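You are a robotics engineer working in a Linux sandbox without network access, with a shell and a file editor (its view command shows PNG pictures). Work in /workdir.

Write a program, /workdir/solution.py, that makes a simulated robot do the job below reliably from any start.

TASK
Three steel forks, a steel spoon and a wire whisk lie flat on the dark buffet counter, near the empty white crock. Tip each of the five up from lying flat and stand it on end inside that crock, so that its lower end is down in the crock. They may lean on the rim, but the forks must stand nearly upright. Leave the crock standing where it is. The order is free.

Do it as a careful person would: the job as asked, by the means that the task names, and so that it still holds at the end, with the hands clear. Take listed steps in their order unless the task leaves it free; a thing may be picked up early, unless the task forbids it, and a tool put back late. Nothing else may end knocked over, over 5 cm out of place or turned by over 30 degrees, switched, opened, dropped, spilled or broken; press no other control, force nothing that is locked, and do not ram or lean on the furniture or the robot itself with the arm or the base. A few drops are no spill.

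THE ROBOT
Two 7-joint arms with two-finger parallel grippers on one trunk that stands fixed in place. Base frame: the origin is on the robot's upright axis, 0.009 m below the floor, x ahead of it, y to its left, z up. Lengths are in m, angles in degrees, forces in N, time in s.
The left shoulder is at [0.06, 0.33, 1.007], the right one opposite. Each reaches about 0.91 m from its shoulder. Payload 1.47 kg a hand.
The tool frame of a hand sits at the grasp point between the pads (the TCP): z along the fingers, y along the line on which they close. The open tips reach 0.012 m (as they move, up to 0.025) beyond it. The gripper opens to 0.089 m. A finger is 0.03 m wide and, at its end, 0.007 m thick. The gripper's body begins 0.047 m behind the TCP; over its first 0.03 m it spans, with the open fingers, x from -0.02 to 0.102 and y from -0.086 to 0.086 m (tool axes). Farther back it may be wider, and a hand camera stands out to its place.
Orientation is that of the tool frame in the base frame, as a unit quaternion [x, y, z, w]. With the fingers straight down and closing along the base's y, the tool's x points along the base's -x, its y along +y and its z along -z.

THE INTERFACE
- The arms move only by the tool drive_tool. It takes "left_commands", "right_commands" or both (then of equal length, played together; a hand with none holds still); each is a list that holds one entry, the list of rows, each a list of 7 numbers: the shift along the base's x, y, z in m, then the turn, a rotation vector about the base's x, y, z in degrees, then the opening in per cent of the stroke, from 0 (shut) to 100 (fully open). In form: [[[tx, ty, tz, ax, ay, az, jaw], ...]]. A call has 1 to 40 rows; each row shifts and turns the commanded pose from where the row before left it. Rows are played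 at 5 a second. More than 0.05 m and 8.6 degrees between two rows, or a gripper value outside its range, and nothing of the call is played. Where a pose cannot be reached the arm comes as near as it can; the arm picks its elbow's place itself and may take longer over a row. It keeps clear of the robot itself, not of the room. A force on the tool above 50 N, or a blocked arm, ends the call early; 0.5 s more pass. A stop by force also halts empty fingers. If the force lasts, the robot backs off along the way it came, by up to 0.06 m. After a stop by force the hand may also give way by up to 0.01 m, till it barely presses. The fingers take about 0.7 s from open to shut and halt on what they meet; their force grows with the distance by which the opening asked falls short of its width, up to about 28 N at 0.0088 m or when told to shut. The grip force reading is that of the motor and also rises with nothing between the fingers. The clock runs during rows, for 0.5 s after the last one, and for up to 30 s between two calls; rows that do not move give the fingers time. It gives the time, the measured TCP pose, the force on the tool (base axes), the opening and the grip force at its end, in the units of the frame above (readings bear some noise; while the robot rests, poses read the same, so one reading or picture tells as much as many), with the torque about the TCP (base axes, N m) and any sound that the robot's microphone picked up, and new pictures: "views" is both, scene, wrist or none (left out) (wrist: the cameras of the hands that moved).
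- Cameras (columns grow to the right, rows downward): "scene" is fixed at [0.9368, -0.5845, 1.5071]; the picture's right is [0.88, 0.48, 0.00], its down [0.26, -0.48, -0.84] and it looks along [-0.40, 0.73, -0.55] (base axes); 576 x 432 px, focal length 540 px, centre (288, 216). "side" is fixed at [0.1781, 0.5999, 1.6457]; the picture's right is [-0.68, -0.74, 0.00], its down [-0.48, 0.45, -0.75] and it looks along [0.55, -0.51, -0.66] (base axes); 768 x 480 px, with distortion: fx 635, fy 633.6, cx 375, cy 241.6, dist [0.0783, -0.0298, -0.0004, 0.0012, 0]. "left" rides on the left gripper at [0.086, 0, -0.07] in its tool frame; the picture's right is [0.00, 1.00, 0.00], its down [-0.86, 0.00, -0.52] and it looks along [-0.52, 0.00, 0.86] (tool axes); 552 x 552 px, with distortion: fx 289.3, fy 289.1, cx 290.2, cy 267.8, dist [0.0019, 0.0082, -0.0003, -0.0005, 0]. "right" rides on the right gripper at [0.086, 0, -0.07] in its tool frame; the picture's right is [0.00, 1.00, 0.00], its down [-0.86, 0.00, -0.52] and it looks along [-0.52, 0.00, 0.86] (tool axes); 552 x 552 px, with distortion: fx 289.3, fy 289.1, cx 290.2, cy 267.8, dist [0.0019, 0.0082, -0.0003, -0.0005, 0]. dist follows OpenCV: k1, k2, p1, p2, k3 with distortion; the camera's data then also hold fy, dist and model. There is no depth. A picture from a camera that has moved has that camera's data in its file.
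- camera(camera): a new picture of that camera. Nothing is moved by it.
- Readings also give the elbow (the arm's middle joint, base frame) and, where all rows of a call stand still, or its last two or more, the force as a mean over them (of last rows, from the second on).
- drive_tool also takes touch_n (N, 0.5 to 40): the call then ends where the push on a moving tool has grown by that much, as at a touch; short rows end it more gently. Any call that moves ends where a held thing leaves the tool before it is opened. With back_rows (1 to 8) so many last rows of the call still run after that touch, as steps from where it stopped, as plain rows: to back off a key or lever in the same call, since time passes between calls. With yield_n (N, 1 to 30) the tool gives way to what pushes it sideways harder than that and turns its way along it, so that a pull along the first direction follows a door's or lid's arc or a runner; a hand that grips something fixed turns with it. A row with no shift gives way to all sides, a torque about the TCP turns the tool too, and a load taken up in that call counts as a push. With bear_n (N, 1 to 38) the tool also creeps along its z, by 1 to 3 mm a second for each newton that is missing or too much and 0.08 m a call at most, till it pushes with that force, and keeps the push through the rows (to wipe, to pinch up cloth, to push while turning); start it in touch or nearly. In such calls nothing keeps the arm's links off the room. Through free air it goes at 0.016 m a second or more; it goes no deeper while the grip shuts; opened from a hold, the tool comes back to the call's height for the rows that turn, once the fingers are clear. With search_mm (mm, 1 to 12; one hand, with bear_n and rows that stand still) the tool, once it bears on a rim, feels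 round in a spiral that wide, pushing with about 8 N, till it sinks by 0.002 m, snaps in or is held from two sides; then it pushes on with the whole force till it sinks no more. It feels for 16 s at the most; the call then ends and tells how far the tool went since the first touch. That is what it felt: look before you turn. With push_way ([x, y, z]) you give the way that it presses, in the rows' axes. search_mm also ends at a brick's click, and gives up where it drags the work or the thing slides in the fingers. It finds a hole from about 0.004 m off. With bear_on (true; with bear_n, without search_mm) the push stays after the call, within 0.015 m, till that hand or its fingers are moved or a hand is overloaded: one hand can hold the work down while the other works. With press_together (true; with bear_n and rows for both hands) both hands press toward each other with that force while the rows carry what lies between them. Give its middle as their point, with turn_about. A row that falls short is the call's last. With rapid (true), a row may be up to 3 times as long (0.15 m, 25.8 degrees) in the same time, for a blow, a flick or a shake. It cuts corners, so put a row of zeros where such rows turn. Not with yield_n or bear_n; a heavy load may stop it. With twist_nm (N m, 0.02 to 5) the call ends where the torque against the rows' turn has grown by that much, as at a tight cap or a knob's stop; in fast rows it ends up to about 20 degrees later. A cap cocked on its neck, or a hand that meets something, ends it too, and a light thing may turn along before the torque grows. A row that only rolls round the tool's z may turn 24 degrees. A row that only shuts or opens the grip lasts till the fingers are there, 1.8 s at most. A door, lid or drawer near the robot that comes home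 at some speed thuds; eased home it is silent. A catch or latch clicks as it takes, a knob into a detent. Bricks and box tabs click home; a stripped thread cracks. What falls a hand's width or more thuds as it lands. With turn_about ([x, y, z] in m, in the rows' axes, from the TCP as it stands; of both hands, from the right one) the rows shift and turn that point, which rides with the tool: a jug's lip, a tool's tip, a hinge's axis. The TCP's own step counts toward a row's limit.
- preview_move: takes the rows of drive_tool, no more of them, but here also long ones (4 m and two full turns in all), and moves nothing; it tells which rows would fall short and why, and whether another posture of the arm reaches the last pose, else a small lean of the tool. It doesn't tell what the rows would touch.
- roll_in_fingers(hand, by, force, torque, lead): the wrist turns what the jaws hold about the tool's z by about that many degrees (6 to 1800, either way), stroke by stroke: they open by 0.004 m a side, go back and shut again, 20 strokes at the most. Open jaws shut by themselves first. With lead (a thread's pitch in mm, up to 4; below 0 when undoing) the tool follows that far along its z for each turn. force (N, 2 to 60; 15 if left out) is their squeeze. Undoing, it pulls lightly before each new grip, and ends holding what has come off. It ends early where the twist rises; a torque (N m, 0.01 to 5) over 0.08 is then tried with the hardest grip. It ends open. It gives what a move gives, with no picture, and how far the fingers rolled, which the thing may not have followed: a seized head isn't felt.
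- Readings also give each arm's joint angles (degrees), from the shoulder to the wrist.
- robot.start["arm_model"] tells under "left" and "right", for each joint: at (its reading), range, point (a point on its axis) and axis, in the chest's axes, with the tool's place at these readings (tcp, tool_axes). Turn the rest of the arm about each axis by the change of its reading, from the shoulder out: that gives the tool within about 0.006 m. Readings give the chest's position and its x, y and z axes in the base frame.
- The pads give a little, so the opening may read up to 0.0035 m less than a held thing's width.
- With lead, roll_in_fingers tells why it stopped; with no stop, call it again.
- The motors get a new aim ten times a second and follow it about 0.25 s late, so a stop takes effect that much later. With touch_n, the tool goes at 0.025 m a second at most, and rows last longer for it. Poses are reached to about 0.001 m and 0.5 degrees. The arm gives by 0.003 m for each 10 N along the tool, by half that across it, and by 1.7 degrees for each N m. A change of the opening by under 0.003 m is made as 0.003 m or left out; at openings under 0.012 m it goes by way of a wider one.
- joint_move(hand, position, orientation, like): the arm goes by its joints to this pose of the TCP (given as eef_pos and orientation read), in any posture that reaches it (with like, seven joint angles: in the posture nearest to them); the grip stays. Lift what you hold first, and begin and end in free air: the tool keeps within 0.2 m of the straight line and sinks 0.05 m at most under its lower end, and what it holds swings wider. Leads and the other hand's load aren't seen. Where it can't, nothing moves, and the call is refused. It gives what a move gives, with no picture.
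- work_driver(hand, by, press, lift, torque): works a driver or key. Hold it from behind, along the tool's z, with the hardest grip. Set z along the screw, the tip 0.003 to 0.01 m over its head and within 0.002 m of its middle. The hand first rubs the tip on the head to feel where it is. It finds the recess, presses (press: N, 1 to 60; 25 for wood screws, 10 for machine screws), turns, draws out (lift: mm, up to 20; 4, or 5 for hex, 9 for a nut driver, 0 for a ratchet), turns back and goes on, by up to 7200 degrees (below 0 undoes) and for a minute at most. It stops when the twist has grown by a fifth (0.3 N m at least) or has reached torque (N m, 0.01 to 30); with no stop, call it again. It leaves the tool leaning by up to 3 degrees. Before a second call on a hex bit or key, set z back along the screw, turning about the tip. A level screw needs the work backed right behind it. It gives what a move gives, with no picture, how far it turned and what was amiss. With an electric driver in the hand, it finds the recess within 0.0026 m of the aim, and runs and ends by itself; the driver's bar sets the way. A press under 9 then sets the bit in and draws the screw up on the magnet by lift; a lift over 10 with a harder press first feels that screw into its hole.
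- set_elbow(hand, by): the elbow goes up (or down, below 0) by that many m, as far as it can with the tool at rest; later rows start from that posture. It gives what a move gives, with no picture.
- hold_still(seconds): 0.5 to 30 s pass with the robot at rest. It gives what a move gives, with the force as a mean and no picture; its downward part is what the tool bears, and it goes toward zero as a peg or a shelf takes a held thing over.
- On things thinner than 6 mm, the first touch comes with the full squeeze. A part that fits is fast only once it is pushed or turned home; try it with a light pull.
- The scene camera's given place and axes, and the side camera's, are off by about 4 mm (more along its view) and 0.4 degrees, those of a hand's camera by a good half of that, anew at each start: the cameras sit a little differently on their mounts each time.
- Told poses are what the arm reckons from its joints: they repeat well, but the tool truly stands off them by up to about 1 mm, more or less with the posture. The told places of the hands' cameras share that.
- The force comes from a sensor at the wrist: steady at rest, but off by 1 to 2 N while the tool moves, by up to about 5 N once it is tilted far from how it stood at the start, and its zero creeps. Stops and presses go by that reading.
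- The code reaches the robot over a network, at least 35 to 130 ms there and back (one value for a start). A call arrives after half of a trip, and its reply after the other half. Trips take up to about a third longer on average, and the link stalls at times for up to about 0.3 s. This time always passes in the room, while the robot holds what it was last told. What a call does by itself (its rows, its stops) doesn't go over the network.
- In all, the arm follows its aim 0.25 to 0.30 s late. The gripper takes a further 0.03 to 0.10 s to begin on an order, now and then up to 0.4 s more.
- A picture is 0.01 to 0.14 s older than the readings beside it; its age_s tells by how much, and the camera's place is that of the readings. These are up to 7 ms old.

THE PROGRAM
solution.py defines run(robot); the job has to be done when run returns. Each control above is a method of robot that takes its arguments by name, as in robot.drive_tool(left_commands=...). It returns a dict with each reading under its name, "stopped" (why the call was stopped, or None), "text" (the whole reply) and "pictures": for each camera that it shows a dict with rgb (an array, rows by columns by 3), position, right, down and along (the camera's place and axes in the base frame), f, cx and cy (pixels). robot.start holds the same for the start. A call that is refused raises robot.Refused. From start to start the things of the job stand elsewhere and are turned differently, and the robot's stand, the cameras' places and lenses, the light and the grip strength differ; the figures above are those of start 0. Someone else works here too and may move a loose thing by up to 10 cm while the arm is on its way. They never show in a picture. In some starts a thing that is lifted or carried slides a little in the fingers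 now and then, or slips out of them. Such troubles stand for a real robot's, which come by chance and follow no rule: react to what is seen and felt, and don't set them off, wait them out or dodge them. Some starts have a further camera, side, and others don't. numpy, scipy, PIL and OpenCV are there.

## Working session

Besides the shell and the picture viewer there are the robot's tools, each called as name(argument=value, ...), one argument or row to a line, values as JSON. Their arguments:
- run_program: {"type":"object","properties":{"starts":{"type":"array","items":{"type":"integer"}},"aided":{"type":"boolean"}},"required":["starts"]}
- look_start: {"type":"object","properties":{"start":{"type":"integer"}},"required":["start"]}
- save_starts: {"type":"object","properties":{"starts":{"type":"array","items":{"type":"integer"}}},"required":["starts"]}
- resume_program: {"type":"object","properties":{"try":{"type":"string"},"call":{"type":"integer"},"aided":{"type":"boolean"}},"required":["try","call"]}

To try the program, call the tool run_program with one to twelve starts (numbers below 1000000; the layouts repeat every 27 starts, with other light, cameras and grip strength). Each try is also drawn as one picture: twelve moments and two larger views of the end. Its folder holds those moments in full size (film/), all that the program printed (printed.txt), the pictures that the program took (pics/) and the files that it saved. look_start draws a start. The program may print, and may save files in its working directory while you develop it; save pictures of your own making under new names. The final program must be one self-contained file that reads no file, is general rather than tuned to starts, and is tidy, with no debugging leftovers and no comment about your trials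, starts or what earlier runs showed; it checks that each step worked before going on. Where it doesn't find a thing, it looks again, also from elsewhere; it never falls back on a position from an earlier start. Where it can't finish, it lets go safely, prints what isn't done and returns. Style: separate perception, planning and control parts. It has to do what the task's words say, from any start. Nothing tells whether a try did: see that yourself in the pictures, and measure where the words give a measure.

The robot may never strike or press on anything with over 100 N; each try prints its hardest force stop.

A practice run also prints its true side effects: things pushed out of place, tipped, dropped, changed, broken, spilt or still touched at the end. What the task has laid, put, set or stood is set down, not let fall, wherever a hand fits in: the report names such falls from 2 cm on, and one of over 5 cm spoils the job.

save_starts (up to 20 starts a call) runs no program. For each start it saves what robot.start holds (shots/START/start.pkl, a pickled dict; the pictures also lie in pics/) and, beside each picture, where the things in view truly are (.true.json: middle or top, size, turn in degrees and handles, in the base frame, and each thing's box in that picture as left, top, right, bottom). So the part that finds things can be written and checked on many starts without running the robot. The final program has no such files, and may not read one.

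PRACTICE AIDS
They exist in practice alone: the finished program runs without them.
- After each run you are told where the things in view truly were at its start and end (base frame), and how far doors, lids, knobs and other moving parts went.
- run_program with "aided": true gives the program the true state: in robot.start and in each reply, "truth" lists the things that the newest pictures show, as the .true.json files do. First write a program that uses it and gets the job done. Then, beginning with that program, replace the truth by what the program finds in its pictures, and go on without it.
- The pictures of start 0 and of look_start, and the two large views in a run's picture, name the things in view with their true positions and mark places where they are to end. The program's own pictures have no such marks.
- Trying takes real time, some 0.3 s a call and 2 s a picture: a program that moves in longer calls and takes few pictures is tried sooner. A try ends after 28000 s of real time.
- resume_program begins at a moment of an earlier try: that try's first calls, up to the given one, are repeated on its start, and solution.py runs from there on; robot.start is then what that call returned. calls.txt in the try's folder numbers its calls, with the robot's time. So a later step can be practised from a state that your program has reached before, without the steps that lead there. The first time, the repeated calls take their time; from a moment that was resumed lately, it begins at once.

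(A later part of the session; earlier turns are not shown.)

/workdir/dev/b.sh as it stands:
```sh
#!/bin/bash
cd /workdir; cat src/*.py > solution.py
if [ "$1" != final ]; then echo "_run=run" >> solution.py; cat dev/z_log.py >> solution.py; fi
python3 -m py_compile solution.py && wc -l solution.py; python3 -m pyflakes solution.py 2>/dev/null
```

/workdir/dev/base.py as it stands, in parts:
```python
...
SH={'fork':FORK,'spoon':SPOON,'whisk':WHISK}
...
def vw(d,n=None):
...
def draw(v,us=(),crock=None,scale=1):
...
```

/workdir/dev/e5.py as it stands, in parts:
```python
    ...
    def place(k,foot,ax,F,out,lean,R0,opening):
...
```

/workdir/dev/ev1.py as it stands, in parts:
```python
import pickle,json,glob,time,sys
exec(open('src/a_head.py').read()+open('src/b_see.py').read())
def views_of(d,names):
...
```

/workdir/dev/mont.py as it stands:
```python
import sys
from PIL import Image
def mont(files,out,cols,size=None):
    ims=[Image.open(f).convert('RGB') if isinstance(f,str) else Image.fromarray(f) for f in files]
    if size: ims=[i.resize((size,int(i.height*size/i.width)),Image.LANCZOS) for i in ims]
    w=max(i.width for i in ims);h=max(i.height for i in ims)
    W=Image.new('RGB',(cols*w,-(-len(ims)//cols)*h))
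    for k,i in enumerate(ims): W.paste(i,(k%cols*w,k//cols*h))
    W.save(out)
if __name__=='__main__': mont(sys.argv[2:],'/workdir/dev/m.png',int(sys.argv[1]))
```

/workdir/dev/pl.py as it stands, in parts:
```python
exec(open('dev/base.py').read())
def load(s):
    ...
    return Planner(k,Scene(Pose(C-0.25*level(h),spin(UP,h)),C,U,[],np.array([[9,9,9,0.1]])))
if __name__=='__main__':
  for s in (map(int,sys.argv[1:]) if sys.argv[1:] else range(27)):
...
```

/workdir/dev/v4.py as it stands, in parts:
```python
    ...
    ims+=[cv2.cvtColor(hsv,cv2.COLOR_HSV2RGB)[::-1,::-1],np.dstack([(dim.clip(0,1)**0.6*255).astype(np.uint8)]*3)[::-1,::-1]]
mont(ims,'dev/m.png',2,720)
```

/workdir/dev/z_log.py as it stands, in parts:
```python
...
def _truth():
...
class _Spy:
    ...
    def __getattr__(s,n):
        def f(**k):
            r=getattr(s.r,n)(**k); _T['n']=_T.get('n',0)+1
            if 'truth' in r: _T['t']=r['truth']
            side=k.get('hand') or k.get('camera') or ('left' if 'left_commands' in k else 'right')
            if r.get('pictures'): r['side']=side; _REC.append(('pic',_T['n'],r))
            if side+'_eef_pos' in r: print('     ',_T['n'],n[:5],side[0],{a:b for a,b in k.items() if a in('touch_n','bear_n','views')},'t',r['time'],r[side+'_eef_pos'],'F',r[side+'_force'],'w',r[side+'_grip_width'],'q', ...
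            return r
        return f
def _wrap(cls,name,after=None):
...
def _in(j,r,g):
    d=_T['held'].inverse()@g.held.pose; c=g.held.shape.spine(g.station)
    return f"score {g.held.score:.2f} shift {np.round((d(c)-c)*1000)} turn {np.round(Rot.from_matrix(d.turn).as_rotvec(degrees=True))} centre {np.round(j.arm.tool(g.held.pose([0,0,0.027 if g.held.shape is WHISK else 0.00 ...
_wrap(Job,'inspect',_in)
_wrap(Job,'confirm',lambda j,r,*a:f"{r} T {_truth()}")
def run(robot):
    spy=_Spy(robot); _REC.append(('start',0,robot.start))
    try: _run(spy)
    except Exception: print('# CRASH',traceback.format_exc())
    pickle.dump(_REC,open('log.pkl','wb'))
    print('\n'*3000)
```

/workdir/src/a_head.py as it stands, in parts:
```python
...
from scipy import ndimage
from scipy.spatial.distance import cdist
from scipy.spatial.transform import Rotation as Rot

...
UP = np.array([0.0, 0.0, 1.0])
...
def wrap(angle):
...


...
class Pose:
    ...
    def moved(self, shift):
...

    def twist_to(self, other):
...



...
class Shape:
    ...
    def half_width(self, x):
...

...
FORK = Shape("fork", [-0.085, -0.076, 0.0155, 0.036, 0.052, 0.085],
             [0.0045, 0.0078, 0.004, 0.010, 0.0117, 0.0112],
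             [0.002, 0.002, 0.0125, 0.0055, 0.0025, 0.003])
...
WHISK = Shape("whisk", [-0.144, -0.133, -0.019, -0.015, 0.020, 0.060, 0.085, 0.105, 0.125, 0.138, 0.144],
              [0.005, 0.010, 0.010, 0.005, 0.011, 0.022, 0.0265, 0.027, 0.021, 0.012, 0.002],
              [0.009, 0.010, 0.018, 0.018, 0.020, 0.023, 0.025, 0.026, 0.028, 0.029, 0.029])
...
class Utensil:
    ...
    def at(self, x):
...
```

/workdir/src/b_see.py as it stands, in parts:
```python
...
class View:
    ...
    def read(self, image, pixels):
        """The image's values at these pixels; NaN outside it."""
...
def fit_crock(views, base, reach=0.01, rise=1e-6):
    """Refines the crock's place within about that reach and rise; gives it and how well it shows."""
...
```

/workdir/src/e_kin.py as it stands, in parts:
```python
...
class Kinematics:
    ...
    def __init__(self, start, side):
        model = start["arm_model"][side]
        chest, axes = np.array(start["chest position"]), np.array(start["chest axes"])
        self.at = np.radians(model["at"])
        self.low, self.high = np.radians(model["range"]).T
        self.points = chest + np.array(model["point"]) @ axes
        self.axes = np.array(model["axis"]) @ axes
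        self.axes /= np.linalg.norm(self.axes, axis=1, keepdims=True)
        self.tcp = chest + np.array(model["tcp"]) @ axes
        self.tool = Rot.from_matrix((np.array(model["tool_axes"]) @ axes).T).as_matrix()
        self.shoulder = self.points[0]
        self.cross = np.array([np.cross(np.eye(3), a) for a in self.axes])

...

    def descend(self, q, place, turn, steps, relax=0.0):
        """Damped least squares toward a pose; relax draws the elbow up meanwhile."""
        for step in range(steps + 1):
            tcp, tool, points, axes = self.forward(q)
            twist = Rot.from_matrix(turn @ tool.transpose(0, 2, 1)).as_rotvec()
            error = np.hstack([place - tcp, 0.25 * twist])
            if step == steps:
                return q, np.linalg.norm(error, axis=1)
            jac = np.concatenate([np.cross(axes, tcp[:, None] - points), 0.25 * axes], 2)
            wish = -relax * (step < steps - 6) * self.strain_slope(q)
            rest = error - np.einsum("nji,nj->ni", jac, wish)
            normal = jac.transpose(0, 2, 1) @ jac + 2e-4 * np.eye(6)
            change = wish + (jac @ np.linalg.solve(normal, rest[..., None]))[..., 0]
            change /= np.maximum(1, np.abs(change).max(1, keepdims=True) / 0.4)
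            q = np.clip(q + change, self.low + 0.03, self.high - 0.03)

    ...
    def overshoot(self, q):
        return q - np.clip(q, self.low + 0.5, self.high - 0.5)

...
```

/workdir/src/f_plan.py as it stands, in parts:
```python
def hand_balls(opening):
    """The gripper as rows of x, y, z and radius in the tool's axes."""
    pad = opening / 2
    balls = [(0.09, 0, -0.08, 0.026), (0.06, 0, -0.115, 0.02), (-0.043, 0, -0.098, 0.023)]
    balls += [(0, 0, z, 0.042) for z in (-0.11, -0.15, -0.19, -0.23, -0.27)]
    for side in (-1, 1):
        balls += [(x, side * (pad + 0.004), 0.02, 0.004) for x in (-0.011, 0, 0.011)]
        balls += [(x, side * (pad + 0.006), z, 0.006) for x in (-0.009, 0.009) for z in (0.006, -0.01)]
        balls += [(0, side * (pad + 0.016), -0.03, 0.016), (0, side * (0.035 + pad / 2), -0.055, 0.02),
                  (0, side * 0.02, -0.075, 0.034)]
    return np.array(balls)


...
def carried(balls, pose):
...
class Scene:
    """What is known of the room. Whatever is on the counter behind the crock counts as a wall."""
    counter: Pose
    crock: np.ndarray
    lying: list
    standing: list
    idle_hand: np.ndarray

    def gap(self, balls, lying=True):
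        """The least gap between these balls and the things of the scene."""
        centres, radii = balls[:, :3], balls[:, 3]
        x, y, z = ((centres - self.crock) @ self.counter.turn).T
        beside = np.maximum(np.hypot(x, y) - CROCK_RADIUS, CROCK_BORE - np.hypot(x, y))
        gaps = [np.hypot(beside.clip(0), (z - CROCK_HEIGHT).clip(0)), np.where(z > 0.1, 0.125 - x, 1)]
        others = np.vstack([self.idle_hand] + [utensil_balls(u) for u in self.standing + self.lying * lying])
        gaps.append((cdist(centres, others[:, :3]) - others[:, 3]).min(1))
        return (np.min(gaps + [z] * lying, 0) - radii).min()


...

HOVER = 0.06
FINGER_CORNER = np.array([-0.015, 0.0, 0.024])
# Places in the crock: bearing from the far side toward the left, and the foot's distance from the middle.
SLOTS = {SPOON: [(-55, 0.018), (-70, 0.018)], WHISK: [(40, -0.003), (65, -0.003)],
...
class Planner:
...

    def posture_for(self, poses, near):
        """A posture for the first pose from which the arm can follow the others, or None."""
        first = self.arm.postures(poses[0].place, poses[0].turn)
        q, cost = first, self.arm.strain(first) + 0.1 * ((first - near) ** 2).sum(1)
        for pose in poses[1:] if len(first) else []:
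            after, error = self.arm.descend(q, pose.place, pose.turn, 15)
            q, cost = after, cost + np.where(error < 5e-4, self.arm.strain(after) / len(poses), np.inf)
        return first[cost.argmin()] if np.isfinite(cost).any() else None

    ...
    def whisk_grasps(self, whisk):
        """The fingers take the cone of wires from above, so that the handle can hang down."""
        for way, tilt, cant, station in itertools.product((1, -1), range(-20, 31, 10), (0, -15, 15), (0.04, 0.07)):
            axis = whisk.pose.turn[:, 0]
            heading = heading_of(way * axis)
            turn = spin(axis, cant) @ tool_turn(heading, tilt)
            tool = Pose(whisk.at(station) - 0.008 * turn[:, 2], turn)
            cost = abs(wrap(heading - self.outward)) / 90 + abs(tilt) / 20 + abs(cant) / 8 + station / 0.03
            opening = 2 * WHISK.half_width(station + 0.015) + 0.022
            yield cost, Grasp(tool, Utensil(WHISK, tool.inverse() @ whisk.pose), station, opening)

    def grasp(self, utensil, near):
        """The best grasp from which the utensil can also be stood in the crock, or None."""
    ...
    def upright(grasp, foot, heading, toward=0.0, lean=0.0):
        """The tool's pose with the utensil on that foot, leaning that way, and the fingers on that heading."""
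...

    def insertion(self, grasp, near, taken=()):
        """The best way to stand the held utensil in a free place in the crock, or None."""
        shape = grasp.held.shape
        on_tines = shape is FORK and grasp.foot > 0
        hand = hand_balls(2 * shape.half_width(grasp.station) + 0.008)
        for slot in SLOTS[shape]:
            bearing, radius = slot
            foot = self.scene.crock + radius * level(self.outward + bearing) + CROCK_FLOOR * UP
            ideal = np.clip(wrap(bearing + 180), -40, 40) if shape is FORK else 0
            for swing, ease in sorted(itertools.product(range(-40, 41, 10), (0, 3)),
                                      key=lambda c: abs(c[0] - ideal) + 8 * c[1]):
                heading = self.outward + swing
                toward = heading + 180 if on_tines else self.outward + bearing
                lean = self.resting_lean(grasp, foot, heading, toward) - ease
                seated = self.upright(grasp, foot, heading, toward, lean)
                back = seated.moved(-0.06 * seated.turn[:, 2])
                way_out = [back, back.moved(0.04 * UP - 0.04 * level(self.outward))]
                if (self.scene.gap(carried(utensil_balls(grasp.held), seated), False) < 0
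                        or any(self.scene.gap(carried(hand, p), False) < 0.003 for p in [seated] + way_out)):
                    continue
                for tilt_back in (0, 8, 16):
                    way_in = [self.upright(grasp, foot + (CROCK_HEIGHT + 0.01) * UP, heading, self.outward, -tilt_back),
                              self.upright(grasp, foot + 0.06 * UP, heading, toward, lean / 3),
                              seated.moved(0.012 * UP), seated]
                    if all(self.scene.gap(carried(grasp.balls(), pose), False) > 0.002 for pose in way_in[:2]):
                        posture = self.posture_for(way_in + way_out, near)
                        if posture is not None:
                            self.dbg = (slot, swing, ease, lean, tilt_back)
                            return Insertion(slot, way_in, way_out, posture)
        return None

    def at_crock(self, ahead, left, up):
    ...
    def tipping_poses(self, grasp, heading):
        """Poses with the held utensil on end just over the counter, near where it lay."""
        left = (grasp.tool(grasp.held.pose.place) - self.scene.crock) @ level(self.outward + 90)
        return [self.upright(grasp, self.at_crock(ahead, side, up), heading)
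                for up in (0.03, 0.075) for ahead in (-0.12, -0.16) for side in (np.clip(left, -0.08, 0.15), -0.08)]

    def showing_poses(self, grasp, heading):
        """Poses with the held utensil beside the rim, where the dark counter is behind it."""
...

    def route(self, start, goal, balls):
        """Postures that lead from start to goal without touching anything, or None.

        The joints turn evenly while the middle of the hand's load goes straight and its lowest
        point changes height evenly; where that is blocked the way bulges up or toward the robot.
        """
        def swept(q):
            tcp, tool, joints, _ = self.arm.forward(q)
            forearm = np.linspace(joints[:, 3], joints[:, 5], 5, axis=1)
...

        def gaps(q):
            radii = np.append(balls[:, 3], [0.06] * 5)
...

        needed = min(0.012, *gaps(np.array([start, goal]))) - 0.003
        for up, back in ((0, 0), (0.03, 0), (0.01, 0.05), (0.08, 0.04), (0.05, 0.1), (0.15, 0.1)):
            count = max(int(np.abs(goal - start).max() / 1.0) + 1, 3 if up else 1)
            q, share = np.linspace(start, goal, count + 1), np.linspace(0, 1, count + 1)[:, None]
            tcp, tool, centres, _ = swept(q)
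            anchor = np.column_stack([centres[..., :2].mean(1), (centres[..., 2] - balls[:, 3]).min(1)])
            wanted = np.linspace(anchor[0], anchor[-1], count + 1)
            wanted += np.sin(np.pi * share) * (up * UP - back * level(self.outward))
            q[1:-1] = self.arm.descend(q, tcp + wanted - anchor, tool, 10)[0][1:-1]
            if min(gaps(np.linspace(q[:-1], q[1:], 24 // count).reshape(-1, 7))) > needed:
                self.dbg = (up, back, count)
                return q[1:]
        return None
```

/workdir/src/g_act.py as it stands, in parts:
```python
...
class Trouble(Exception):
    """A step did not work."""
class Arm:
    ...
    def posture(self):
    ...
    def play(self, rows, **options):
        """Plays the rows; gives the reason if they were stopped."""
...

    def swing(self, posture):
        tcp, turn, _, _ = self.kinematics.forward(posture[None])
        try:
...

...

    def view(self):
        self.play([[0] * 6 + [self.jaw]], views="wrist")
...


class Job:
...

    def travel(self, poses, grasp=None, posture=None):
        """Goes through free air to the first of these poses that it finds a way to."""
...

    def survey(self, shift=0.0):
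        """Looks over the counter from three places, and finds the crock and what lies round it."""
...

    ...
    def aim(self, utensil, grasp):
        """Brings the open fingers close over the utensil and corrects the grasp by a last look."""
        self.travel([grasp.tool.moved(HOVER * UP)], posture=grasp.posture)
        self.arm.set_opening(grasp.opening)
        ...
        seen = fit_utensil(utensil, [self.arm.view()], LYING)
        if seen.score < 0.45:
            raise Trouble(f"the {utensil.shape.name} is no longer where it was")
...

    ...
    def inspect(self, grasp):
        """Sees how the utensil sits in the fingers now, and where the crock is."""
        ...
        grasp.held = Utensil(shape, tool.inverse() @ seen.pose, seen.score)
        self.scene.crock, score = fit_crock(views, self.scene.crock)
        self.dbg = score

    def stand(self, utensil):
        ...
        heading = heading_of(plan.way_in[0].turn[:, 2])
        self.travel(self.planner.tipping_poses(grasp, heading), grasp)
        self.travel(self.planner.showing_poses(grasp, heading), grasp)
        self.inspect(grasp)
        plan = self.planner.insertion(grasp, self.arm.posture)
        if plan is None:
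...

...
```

```bash
cd /workdir && cat > dev/vl.py <<'E'
# vl.py RUN step[,step] [max] : overlay pictures taken in these steps
exec(open('dev/base.py').read())
def U_(t): return Utensil(SH[t[0]],Pose(t[1],t[2]),t[3])
def steps(run):
    R=pickle.load(open(glob.glob(f'runs/{run}/log.pkl')[0],'rb')); pics=[]
    for name,n,d in R:
        if name=='pic': pics.append(d)
        elif name!='start': yield name,n,d,pics; pics=[]
if __name__=='__main__':
    ims=[]
    for run in sys.argv[1].split(','):
      for name,n,d,pics in steps(run):
        if name in sys.argv[2].split(',') or str(n) in sys.argv[2].split(','):
            us=[U_(t) for t in d['lying']+d['standing']]+[U_(t[0]) for t in d['held'] if name!='aim']
            for p in pics:
                im=draw(vw(p),us if not os.environ.get('RAW') else [],d['crock'] if not os.environ.get('RAW') else None); cv2.putText(im,f'{run} {name} {n}',(5,545),0,0.6,(255,255,0),2); ims.append(im)
    sl=eval('slice(%s)'%(sys.argv[3] if len(sys.argv)>3 else 12))
    ims=ims[sl]; mont(ims,'dev/m.png',4 if len(ims)>6 else 3 if len(ims)>4 else 2,460 if len(ims)>6 else None)
E
python3 dev/vl.py 011_start16 inspect,confirm; sed -n 26,40p runs/011_start16/printed.txt | cut -c1-170
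```

```text
      23 joint l {} t 47.5 [0.6068, 0.1781, 0.9805] F [-0.4, -0.1, -0.1] w 0.0361 q [24, 4, 0, 123, -63, 39, 6]  
      24 joint l {} t 49.3 [0.6265, 0.2019, 1.0247] F [0.0, -0.4, -0.2] w 0.0361 q [22, 4, 1, 115, -54, 46, -45]  
      25 joint l {} t 51.1 [0.6488, 0.2179, 1.0396] F [-0.5, -0.5, -0.3] w 0.0361 q [20, 8, 2, 107, -49, 52, -94] [4, 0, -4, 0, 1, 0, -1] 
      26 joint l {} t 52.8 [0.7504, 0.2333, 1.1588] F [-0.4, -0.2, -0.5] w 0.0361 q [20, 27, -3, 64, -36, 66, -116] [3, 0, -4, 0, 2, 0, -1] 
      27 drive l {'views': 'wrist'} t 53.6 [0.7501, 0.2333, 1.1593] F [-0.4, -0.5, -0.2] w 0.0361 q [20, 27, -3, 64, -36, 66, -116]  
      28 drive r {'views': 'wrist'} t 54.5 [0.6183, -0.1895, 1.2742] F [0.1, 0.2, 0.2] w 0.0888 q [-8, 8, 0, 81, 65, 85, -86]  
# inspect score 0.72 shift [1. 1. 0.] turn [ 0. -3. -0.] centre [0.767 0.248 1.088] crock [0.784  0.3097 0.8532] T sp [0.768, 0.248, 1.085] y-138 t92 [1.002, 1.168]
      29 joint l {} t 56.0 [0.7792, 0.2818, 1.1605] F [0.1, -0.3, 0.0] w 0.0361 q [16, 35, -6, 51, -28, 70, -126]  
      30 drive l {'touch_n': 2.5} t 62.4 [0.789, 0.2656, 1.0257] F [-0.4, -0.2, -0.5] w 0.0361 q [19, 38, -8, 67, -36, 58, -115]  
      31 drive l {'touch_n': 1.0} t 64.8 [0.7894, 0.2656, 1.0198] F [-0.3, -0.3, 0.0] w 0.0361 q [19, 38, -8, 67, -36, 58, -115]  stopped in row 9 (left hand): the force 
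      32 drive l {} t 66.2 [0.7894, 0.2656, 1.0198] F [0.0, -0.3, -0.1] w 0.0453 q [19, 38, -8, 67, -36, 58, -115]  
      33 drive l {} t 69.4 [0.7227, 0.2392, 1.099] F [-0.2, -0.5, -0.3] w 0.0453 q [24, 24, -7, 76, -37, 66, -114]  
      34 drive l {'views': 'wrist'} t 70.4 [0.7229, 0.2393, 1.099] F [-0.1, -0.4, -0.2] w 0.0453 q [24, 24, -7, 76, -37, 66, -114]  
      35 drive r {'views': 'wrist'} t 71.3 [0.6183, -0.1895, 1.2742] F [0.0, 0.0, -0.3] w 0.0888 q [-8, 8, 0, 81, 65, 85, -86]  
# confirm None T sp [0.791, 0.3, 0.927] y-97 t123 [0.853, 1.001]
```

View /workdir/dev/m.png

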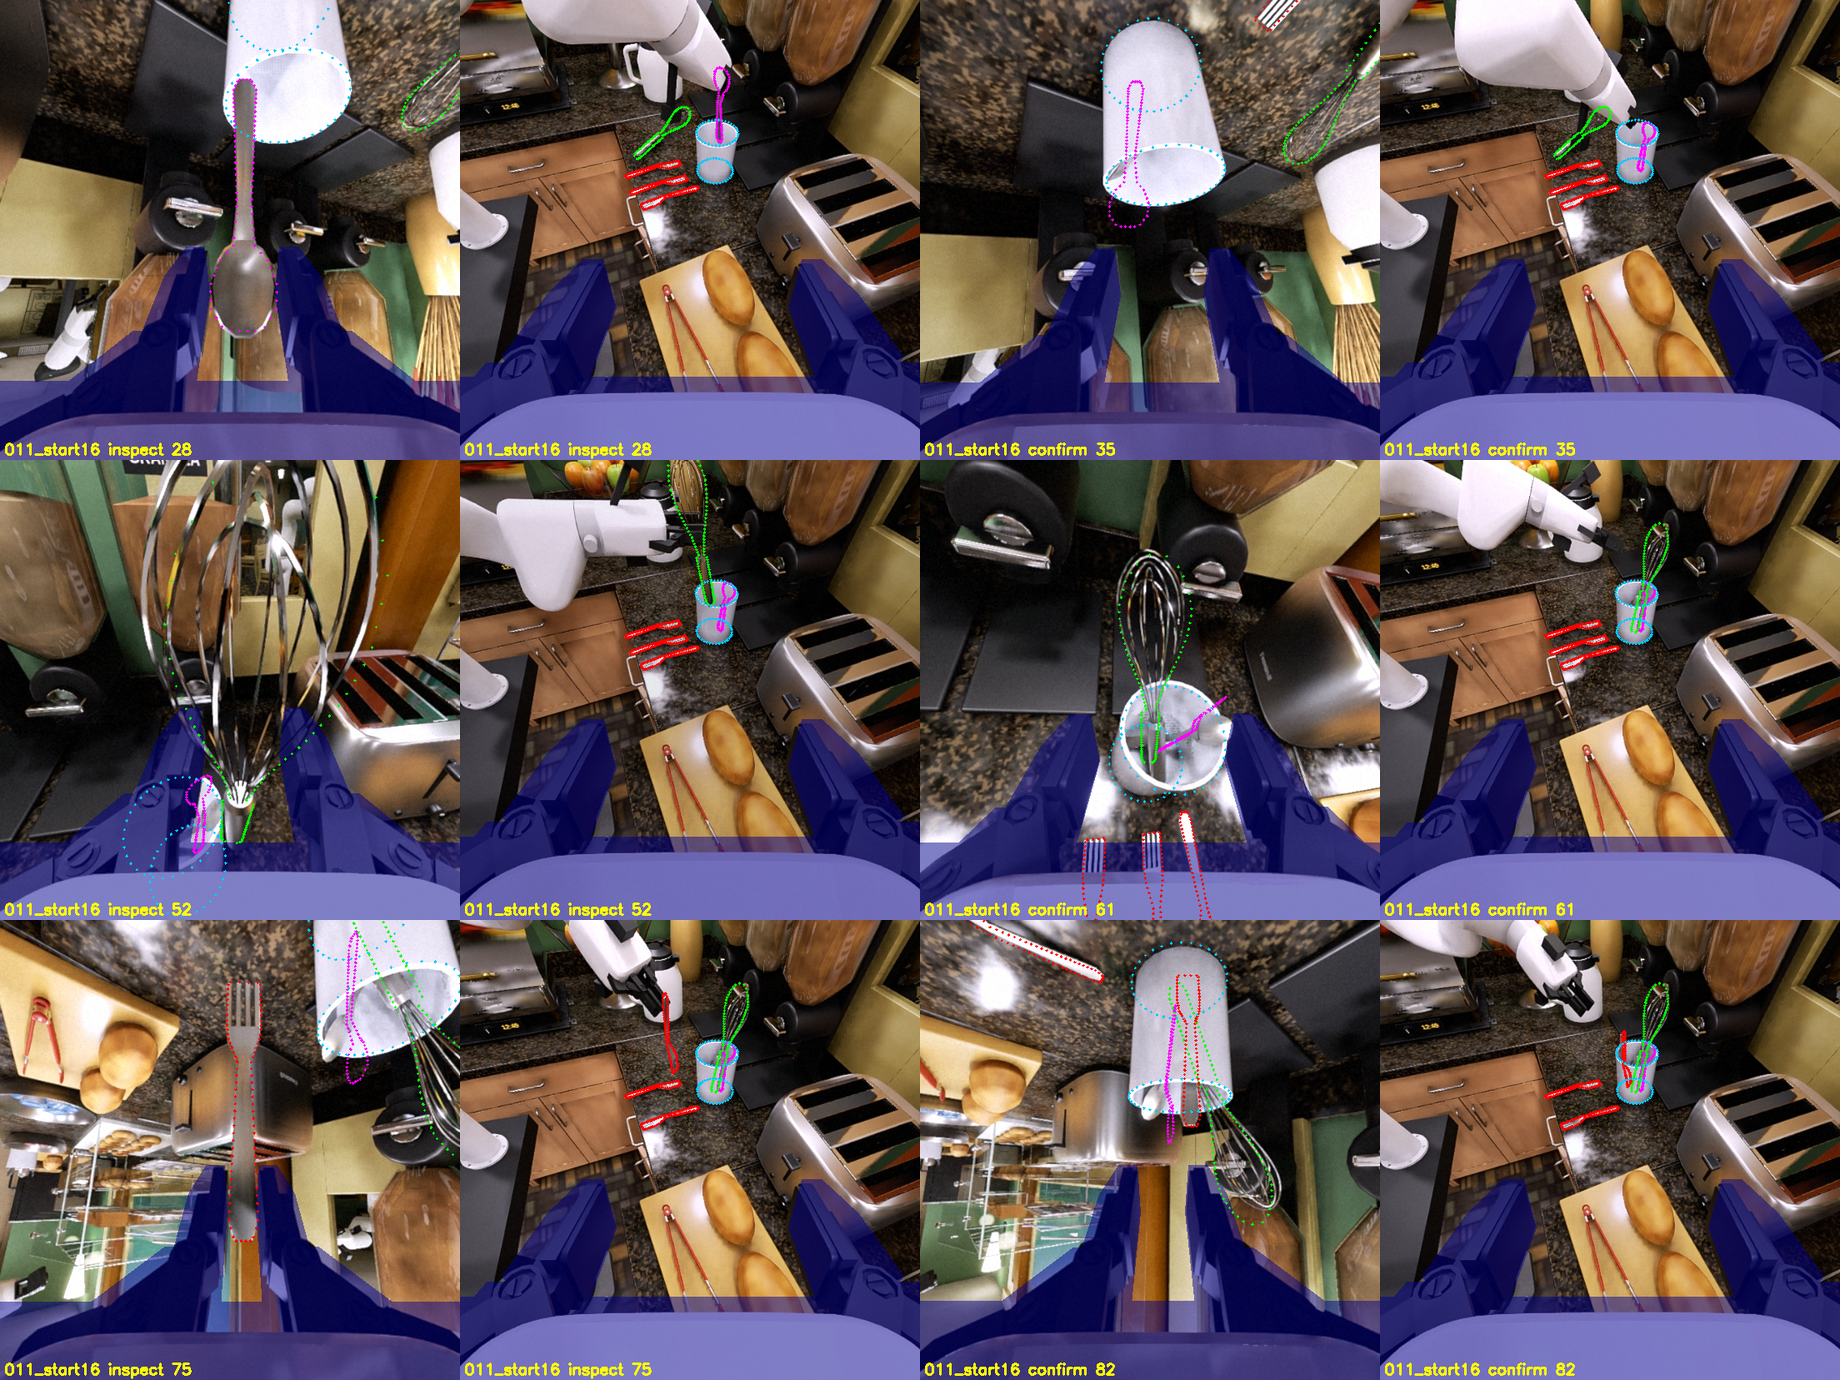

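```bash
cd /workdir && python3 - <<'E'
s=open('src/e_kin.py').read()
s=s.replace('''        self.low, self.high = np.radians(model["range"]).T
''','''        low, high = np.array(model["range"]).T
        self.low = np.radians(np.maximum(low + 10, [-180, -180, -180, -180, -115, -52, -180]))
        self.high = np.radians(np.minimum(high - 10, [180, 180, 180, 180, 115, 180, 180]))
''')
s=s.replace('''def descend(self, q, place, turn, steps, relax=0.0):
        """Damped least squares toward a pose; relax draws the elbow up meanwhile."""''','''def descend(self, q, place, turn, steps, relax=0.0, lever=0.25):
        """Damped least squares toward a pose; relax draws the elbow up, lever weighs the turn."""''')
s=s.replace("0.25 * twist","lever * twist").replace("0.25 * axes","lever * axes").replace("self.low + 0.03, self.high - 0.03","self.low, self.high").replace("self.low + 0.5, self.high - 0.5","self.low + 0.3, self.high - 0.3")
open('src/e_kin.py','w').write(s)

s=open('src/f_plan.py').read()
s=s.replace('''            tool = Pose(whisk.at(station) - 0.008 * turn[:, 2], turn)
            cost = abs(wrap(heading - self.outward)) / 90 + abs(tilt) / 20 + abs(cant) / 8 + station / 0.03
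            opening = 2 * WHISK.half_width(station + 0.015) + 0.022
''','''            tool = Pose(whisk.at(station) - 0.008 * turn[:, 2], turn)
            opening = 2 * WHISK.half_width(station + 0.015) + 0.02
            balls = carried(hand_balls(opening), tool)
            tool = tool.moved(max(0, whisk.pose.place[2] - (balls[:, 2] - balls[:, 3]).min()) * UP)
            cost = abs(wrap(heading - self.outward)) / 90 + abs(tilt) / 20 + abs(cant) / 8 + station / 0.03
''').replace("(0, -15, 15), (0.04, 0.07)","(0, -8, 8, -15, 15), (0.04, 0.07)")
s=s.replace('''    pad = opening / 2
    balls = [(0.09''','''    pad, tip = opening / 2, 0.025 - 1.6 * opening ** 2
    balls = [(0.09''').replace("(x, side * (pad + 0.004), 0.02, 0.004)","(x, side * (pad + 0.004), tip - 0.004, 0.004)")
s=s.replace('''    def posture_for(self, poses, near):
        """A posture for the first pose from which the arm can follow the others, or None."""
        first = self.arm.postures(poses[0].place, poses[0].turn)
''','''    def posture_for(self, poses, near, within=np.inf):
        """A posture for the first pose from which the arm can follow the others, or None."""
        first = self.arm.postures(poses[0].place, poses[0].turn)
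        first = first[np.abs(first - near).max(1) < within]
''')
s=s.replace("def insertion(self, grasp, near, taken=()):","def insertion(self, grasp, near, within=np.inf):").replace("self.posture_for(way_in + way_out, near)","self.posture_for(way_in + way_out, near, within)")
s=s.replace('''            ideal = np.clip(wrap(bearing + 180), -40, 40) if shape is FORK else 0
            for swing, ease in sorted(itertools.product(range(-40, 41, 10), (0, 3)),
                                      key=lambda c: abs(c[0] - ideal) + 8 * c[1]):
                heading = self.outward + swing
''','''            facing = 0 if shape is WHISK else np.clip(wrap(2 * bearing) / 2, -40, 40)
            for ease, swing in itertools.product((0, 2), (0, -10, 10, -20, 20, -30, 30)):
                heading = self.outward + facing + swing
''').replace("(slot, swing, ease","(slot, facing + swing, ease")
s=s.replace('''            q[1:-1] = self.arm.descend(q, tcp + wanted - anchor, tool, 10)[0][1:-1]
            if min(gaps(np.linspace(q[:-1], q[1:], 24 // count).reshape(-1, 7))) > needed:
                self.dbg = (up, back, count)
                return q[1:]
        return None
''','''            for _ in range(3):
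                tcp, tool, centres, _ = swept(q)
                q[1:-1] = self.arm.descend(q, tcp + wanted - anchors(centres), tool, 4, lever=0.05)[0][1:-1]
            if min(gaps(q)) > needed:
                yield [Pose(*pose) for pose in zip(*swept(q[1:])[:2])]
''')
s=s.replace('''            count = max(int(np.abs(goal - start).max() / 1.0) + 1, 3 if up else 1)
            q, share = np.linspace(start, goal, count + 1), np.linspace(0, 1, count + 1)[:, None]
            tcp, tool, centres, _ = swept(q)
            anchor = np.column_stack([centres[..., :2].mean(1), (centres[..., 2] - balls[:, 3]).min(1)])
            wanted = np.linspace(anchor[0], anchor[-1], count + 1)
''','''            q = start + share * (goal - start)
            first, last = anchors(swept(q)[2])[[0, -1]]
            wanted = first + share * (last - first)
''')
s=s.replace('''        needed = min(0.012''','''        def anchors(centres):
            return np.column_stack([centres[..., :2].mean(1), (centres[..., 2] - balls[:, 3]).min(1)])

        share = np.linspace(0, 1, 25)[:, None]
        needed = min(0.012''')
s=s.replace('''    def route(self, start, goal, balls):
        """Postures that lead from start to goal without touching anything, or None.''','''    def routes(self, start, goal, balls):
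        """Lists of tool poses that lead from one posture to another without touching anything.''')
s=s.replace('''        return [self.upright(grasp, self.at_crock(ahead, side, up), heading)
''','''        lean = 20 if grasp.held.shape is WHISK else 0
        return [self.upright(grasp, self.at_crock(ahead, side, up), heading, heading, lean)
''')
open('src/f_plan.py','w').write(s)

s=open('src/g_act.py').read()
a=s.index('    def swing(self'); b=s.index('    def view(self')
s=s[:a]+'''    def glide(self, poses):
        """Follows a route, easing in and out; gives False, unmoved, if the arm would fall short."""
        poses = [self.tool] + poses
        lengths = np.cumsum([0] + [np.linalg.norm([*(b.place - a.place) / 0.035, *a.twist_to(b) / 8]) + 1e-6
                                   for a, b in zip(poses, poses[1:])])
        speeds = np.convolve(np.ones(int(lengths[-1]) + 1), np.ones(4))
        marks = np.append(0, np.cumsum(speeds)) / speeds.sum() * lengths[-1] * (1 - 1e-9)
        places = interp1d(lengths, [pose.place for pose in poses], axis=0)(marks)
        turns = Slerp(lengths, Rot.from_matrix([pose.turn for pose in poses]))(marks)

        def rows(kept):
            twists = (turns[kept[1:]] * turns[kept[:-1]].inv()).as_rotvec(degrees=True)
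            return np.column_stack([np.diff(places[kept], axis=0), twists, np.full(len(twists), self.jaw)]).tolist()

        sketch = rows(np.linspace(0, len(marks) - 1, min(len(marks), 41)).round().astype(int))
        if f"{self.side} hand would fall short" in self.robot.preview_move(**{f"{self.side}_commands": [sketch]}):
            return False
        stopped = self.play(rows(np.arange(len(marks))))
        if stopped or np.linalg.norm(self.tool.place - places[-1]) > 0.01:
            raise Trouble(stopped or "the arm fell short")
        return True

    def swing_to(self, pose):
        """Goes by the joints to a pose well clear of everything, and to an easy posture."""
        postures = self.kinematics.postures(pose.place, pose.turn)
        if not len(postures):
            raise Trouble(f"the {self.side} arm does not reach its lookout")
        self.reply = self.robot.joint_move(hand=self.side, position=pose.place.tolist(),
                                           orientation=Rot.from_matrix(pose.turn).as_quat().tolist(),
                                           like=np.degrees(postures[0]).tolist())

'''+s[b:]
a=s.index('    def travel(self'); b=s.index('    def survey(self')
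s=s[:a]+'''    def travel(self, poses, grasp=None, like=None):
        """Goes through free air to the first of these poses that it finds a way to."""
        balls = hand_balls(self.arm.width) if grasp is None else grasp.balls()
        for pose in poses:
            if len(poses) > 1 and self.scene.gap(carried(balls, pose)) < 0.01:
                continue
            goal = self.planner.posture_for([pose], *((self.arm.posture,) if like is None else (like, SAME_POSTURE)))
            if goal is not None and any(map(self.arm.glide, self.planner.routes(self.arm.posture, goal, balls))):
                return
        raise Trouble("no free way was found for the arm")

'''+s[b:]
s=s.replace("posture=grasp.posture)","like=grasp.posture)").replace("tipping_poses(grasp, heading), grasp)","tipping_poses(grasp, heading), grasp, plan.posture)").replace("showing_poses(grasp, heading), grasp)","showing_poses(grasp, heading), grasp, plan.posture)")
s=s.replace('''        self.inspect(grasp)
        plan = self.planner.insertion(grasp, self.arm.posture)''','''        self.inspect(grasp)
        plan = self.planner.insertion(grasp, self.arm.posture, SAME_POSTURE)''')
s=s.replace('''        self.scene.crock, score = fit_crock(views, self.scene.crock)
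        self.dbg = score
''','''        crock, score = fit_crock(views, self.scene.crock)
        print('# crock seen', np.round(crock, 4), score, fit_crock(views[:1], self.scene.crock))
''')
s=s.replace("if seen.score < 0.45:","if seen.score < 0.45 or np.linalg.norm(seen.pose.place - utensil.pose.place) > 0.02:")
open('src/g_act.py','w').write(s)
s=open('src/f_plan.py').read()
s=s.replace("HOVER = 0.06\n","HOVER = 0.06\nSAME_POSTURE = 2.0  # no joint differs by more between postures with the wrist wound the same way\n")
open('src/f_plan.py','w').write(s)
s=open('src/a_head.py').read()
s=s.replace("from scipy.spatial.distance","from scipy.interpolate import interp1d\nfrom scipy.spatial.distance").replace("import Rotation as Rot","import Rotation as Rot, Slerp")
open('src/a_head.py','w').write(s)
s=open('dev/z_log.py').read()
s=s.replace('''            return r
        return f''','''            if n=='preview_move' and 'every row' not in r['text']: print('# PREVIEW',r['text'][:300].replace('\\n',' '))
            now={f"{t['name'][:2]} {t['centre']} y{t['yaw']:.0f} t{t['tilt']}" for t in _T.get('t',[]) if t['name'] in('fork','spoon','whisk','cutlery crock')}
            if now-_T.get('old',set()): print('      0      >','; '.join(now-_T.get('old',set())))
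            _T['old']=now|{o for o in _T.get('old',set()) if o.endswith('t0')}
            return r
        return f''')
s=s.replace("def run(robot):",'''_wrap(Planner,'insertion',lambda p,r,g,*a:f"{g.held.shape.name} {p.dbg} {np.degrees(r.posture).round().astype(int).tolist()}" if r else 'none')
def run(robot):''')
s=s.replace(" T {_truth()}\"\n_wrap(Job,'inspect'","\"\n_wrap(Job,'inspect'")
open('dev/z_log.py','w').write(s)
E
python3 dev/pl.py 0 1 4 8 14 17 | cut -c1-130; dev/b.sh
```

```text
layout 0 0.863
    spoon NONE 11.5
    w st 0.040 hd 49 tilt 0 skew 0 cant 0 65 0 0 18.5 0 [ 18  49   8  57  27 -13 148] 0.6
    f st -0.068 hd 16 tilt 45 skew 0 cant 0 180 0.0 0 7.0 8 [ 40  35 -33  67  32  31 163] 1.1
    fork NONE 9.6
    fork NONE 9.7
layout 1 0.804
    s st -0.066 hd 21 tilt 45 skew 0 cant 0 -55 -30.0 0 12.0 0 [  8  46   9  39  23  57 139] 0.4
    w st 0.040 hd 29 tilt 0 skew 0 cant 0 40 -30 0 18.5 0 [-2 33 20 71 93 31 72] 0.2
    f st 0.068 hd 15 tilt 45 skew 0 cant 0 120 -40.0 0 5.5 8 [ -1  33  11  61  37  53 114] 0.1
    f st -0.068 hd 14 tilt 45 skew 0 cant 0 -120 40.0 0 7.0 8 [  35   32  -10   63  -38   53 -112] 0.2
    f st -0.068 hd -9 tilt 45 skew 0 cant 0 180 -10.0 0 7.0 0 [ 24  27 -13  70  22  40 156] 0.5
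layout 4 0.731
    s st 0.066 hd -34 tilt 45 skew 0 cant 0 -55 -40.0 0 10.5 0 [  13   32   -7   56  -30   64 -126] 0.1
    w st 0.040 hd -54 tilt 19 skew -5 cant -15 40 -30 0 18.5 0 [ 50  59 -60  82  73 -39 -18] 0.8
    f st -0.068 hd 38 tilt 45 skew 0 cant 0 120 -40.0 0 7.0 0 [  18   25   -8   67  -35   62 -118] 0.1
    f st -0.068 hd -39 tilt 45 skew 0 cant 0 -120 40.0 0 7.0 0 [-17  25   7  67  36  62 118] 0.2
    f st -0.068 hd -39 tilt 45 skew 0 cant 0 180 -10.0 0 7.0 0 [  -6   10    9   91  -18   35 -157] 0.4
layout 8 0.651
    s st -0.066 hd -34 tilt 45 skew 0 cant 0 -55 -40.0 0 12.5 0 [   2    9   -3   91  -43   54 -112] 0.1
    w st 0.040 hd -64 tilt 10 skew -1 cant -8 40 -30 0 18.5 8 [ 57  39 -61 114  61 -51  -9] 0.6
    f st 0.068 hd -45 tilt 45 skew 0 cant 0 120 -40.0 0 5.5 0 [   6    7   -2   91  -41   59 -111] 0.1
    f st -0.068 hd -37 tilt 45 skew 0 cant 0 -120 40.0 0 7.0 0 [-26   7   2  92  42  59 110] 0.2
    f st -0.068 hd -34 tilt 45 skew 0 cant 0 180 -10.0 0 7.0 0 [  -2   -6   -6  111  -18   31 -156] 0.5
layout 14 0.649
    s st -0.066 hd -21 tilt 38 skew -10 cant 0 -55 -40.0 0 12.5 0 [   1    7   -4   97  -54   50 -103] 0.2
    w st 0.040 hd -11 tilt 20 skew 0 cant 0 40 -30 0 18.5 0 [ 50  46 -61 109  60 -50  -8] 0.2
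    f st -0.068 hd -37 tilt 45 skew 0 cant 0 120 -40.0 0 7.0 0 [   3    7   -2   93  -42   59 -110] 0.1
    f st -0.068 hd -38 tilt 45 skew 0 cant 0 -120 40.0 0 7.0 0 [-29   7   2  93  42  59 110] 0.2
    f st -0.068 hd -38 tilt 45 skew 0 cant 0 180 -10.0 0 7.0 0 [  -5   -6   -6  112  -18   30 -156] 0.5
layout 17 0.698
    s st 0.066 hd 4 tilt 45 skew 0 cant 0 -55 -40.0 0 10.5 0 [-12  22   7  72  33  59 122] 0.1
    w st 0.040 hd -16 tilt 0 skew 0 cant 0 40 -30 0 18.5 0 [-18  10  13 101 107  39  62] 0.2
    f st -0.068 hd 10 tilt 45 skew 0 cant 0 120 -40.0 0 7.0 0 [-17  17   6  79  39  60 114] 0.1
    f st -0.068 hd 8 tilt 45 skew 0 cant 0 -120 40.0 0 7.0 0 [  19   17   -5   79  -39   60 -114] 0.2
    f st -0.068 hd 8 tilt 45 skew 0 cant 0 180 -10.0 0 7.0 0 [  4   3  -4 101  17  32 157] 0.5
1020 solution.py
```

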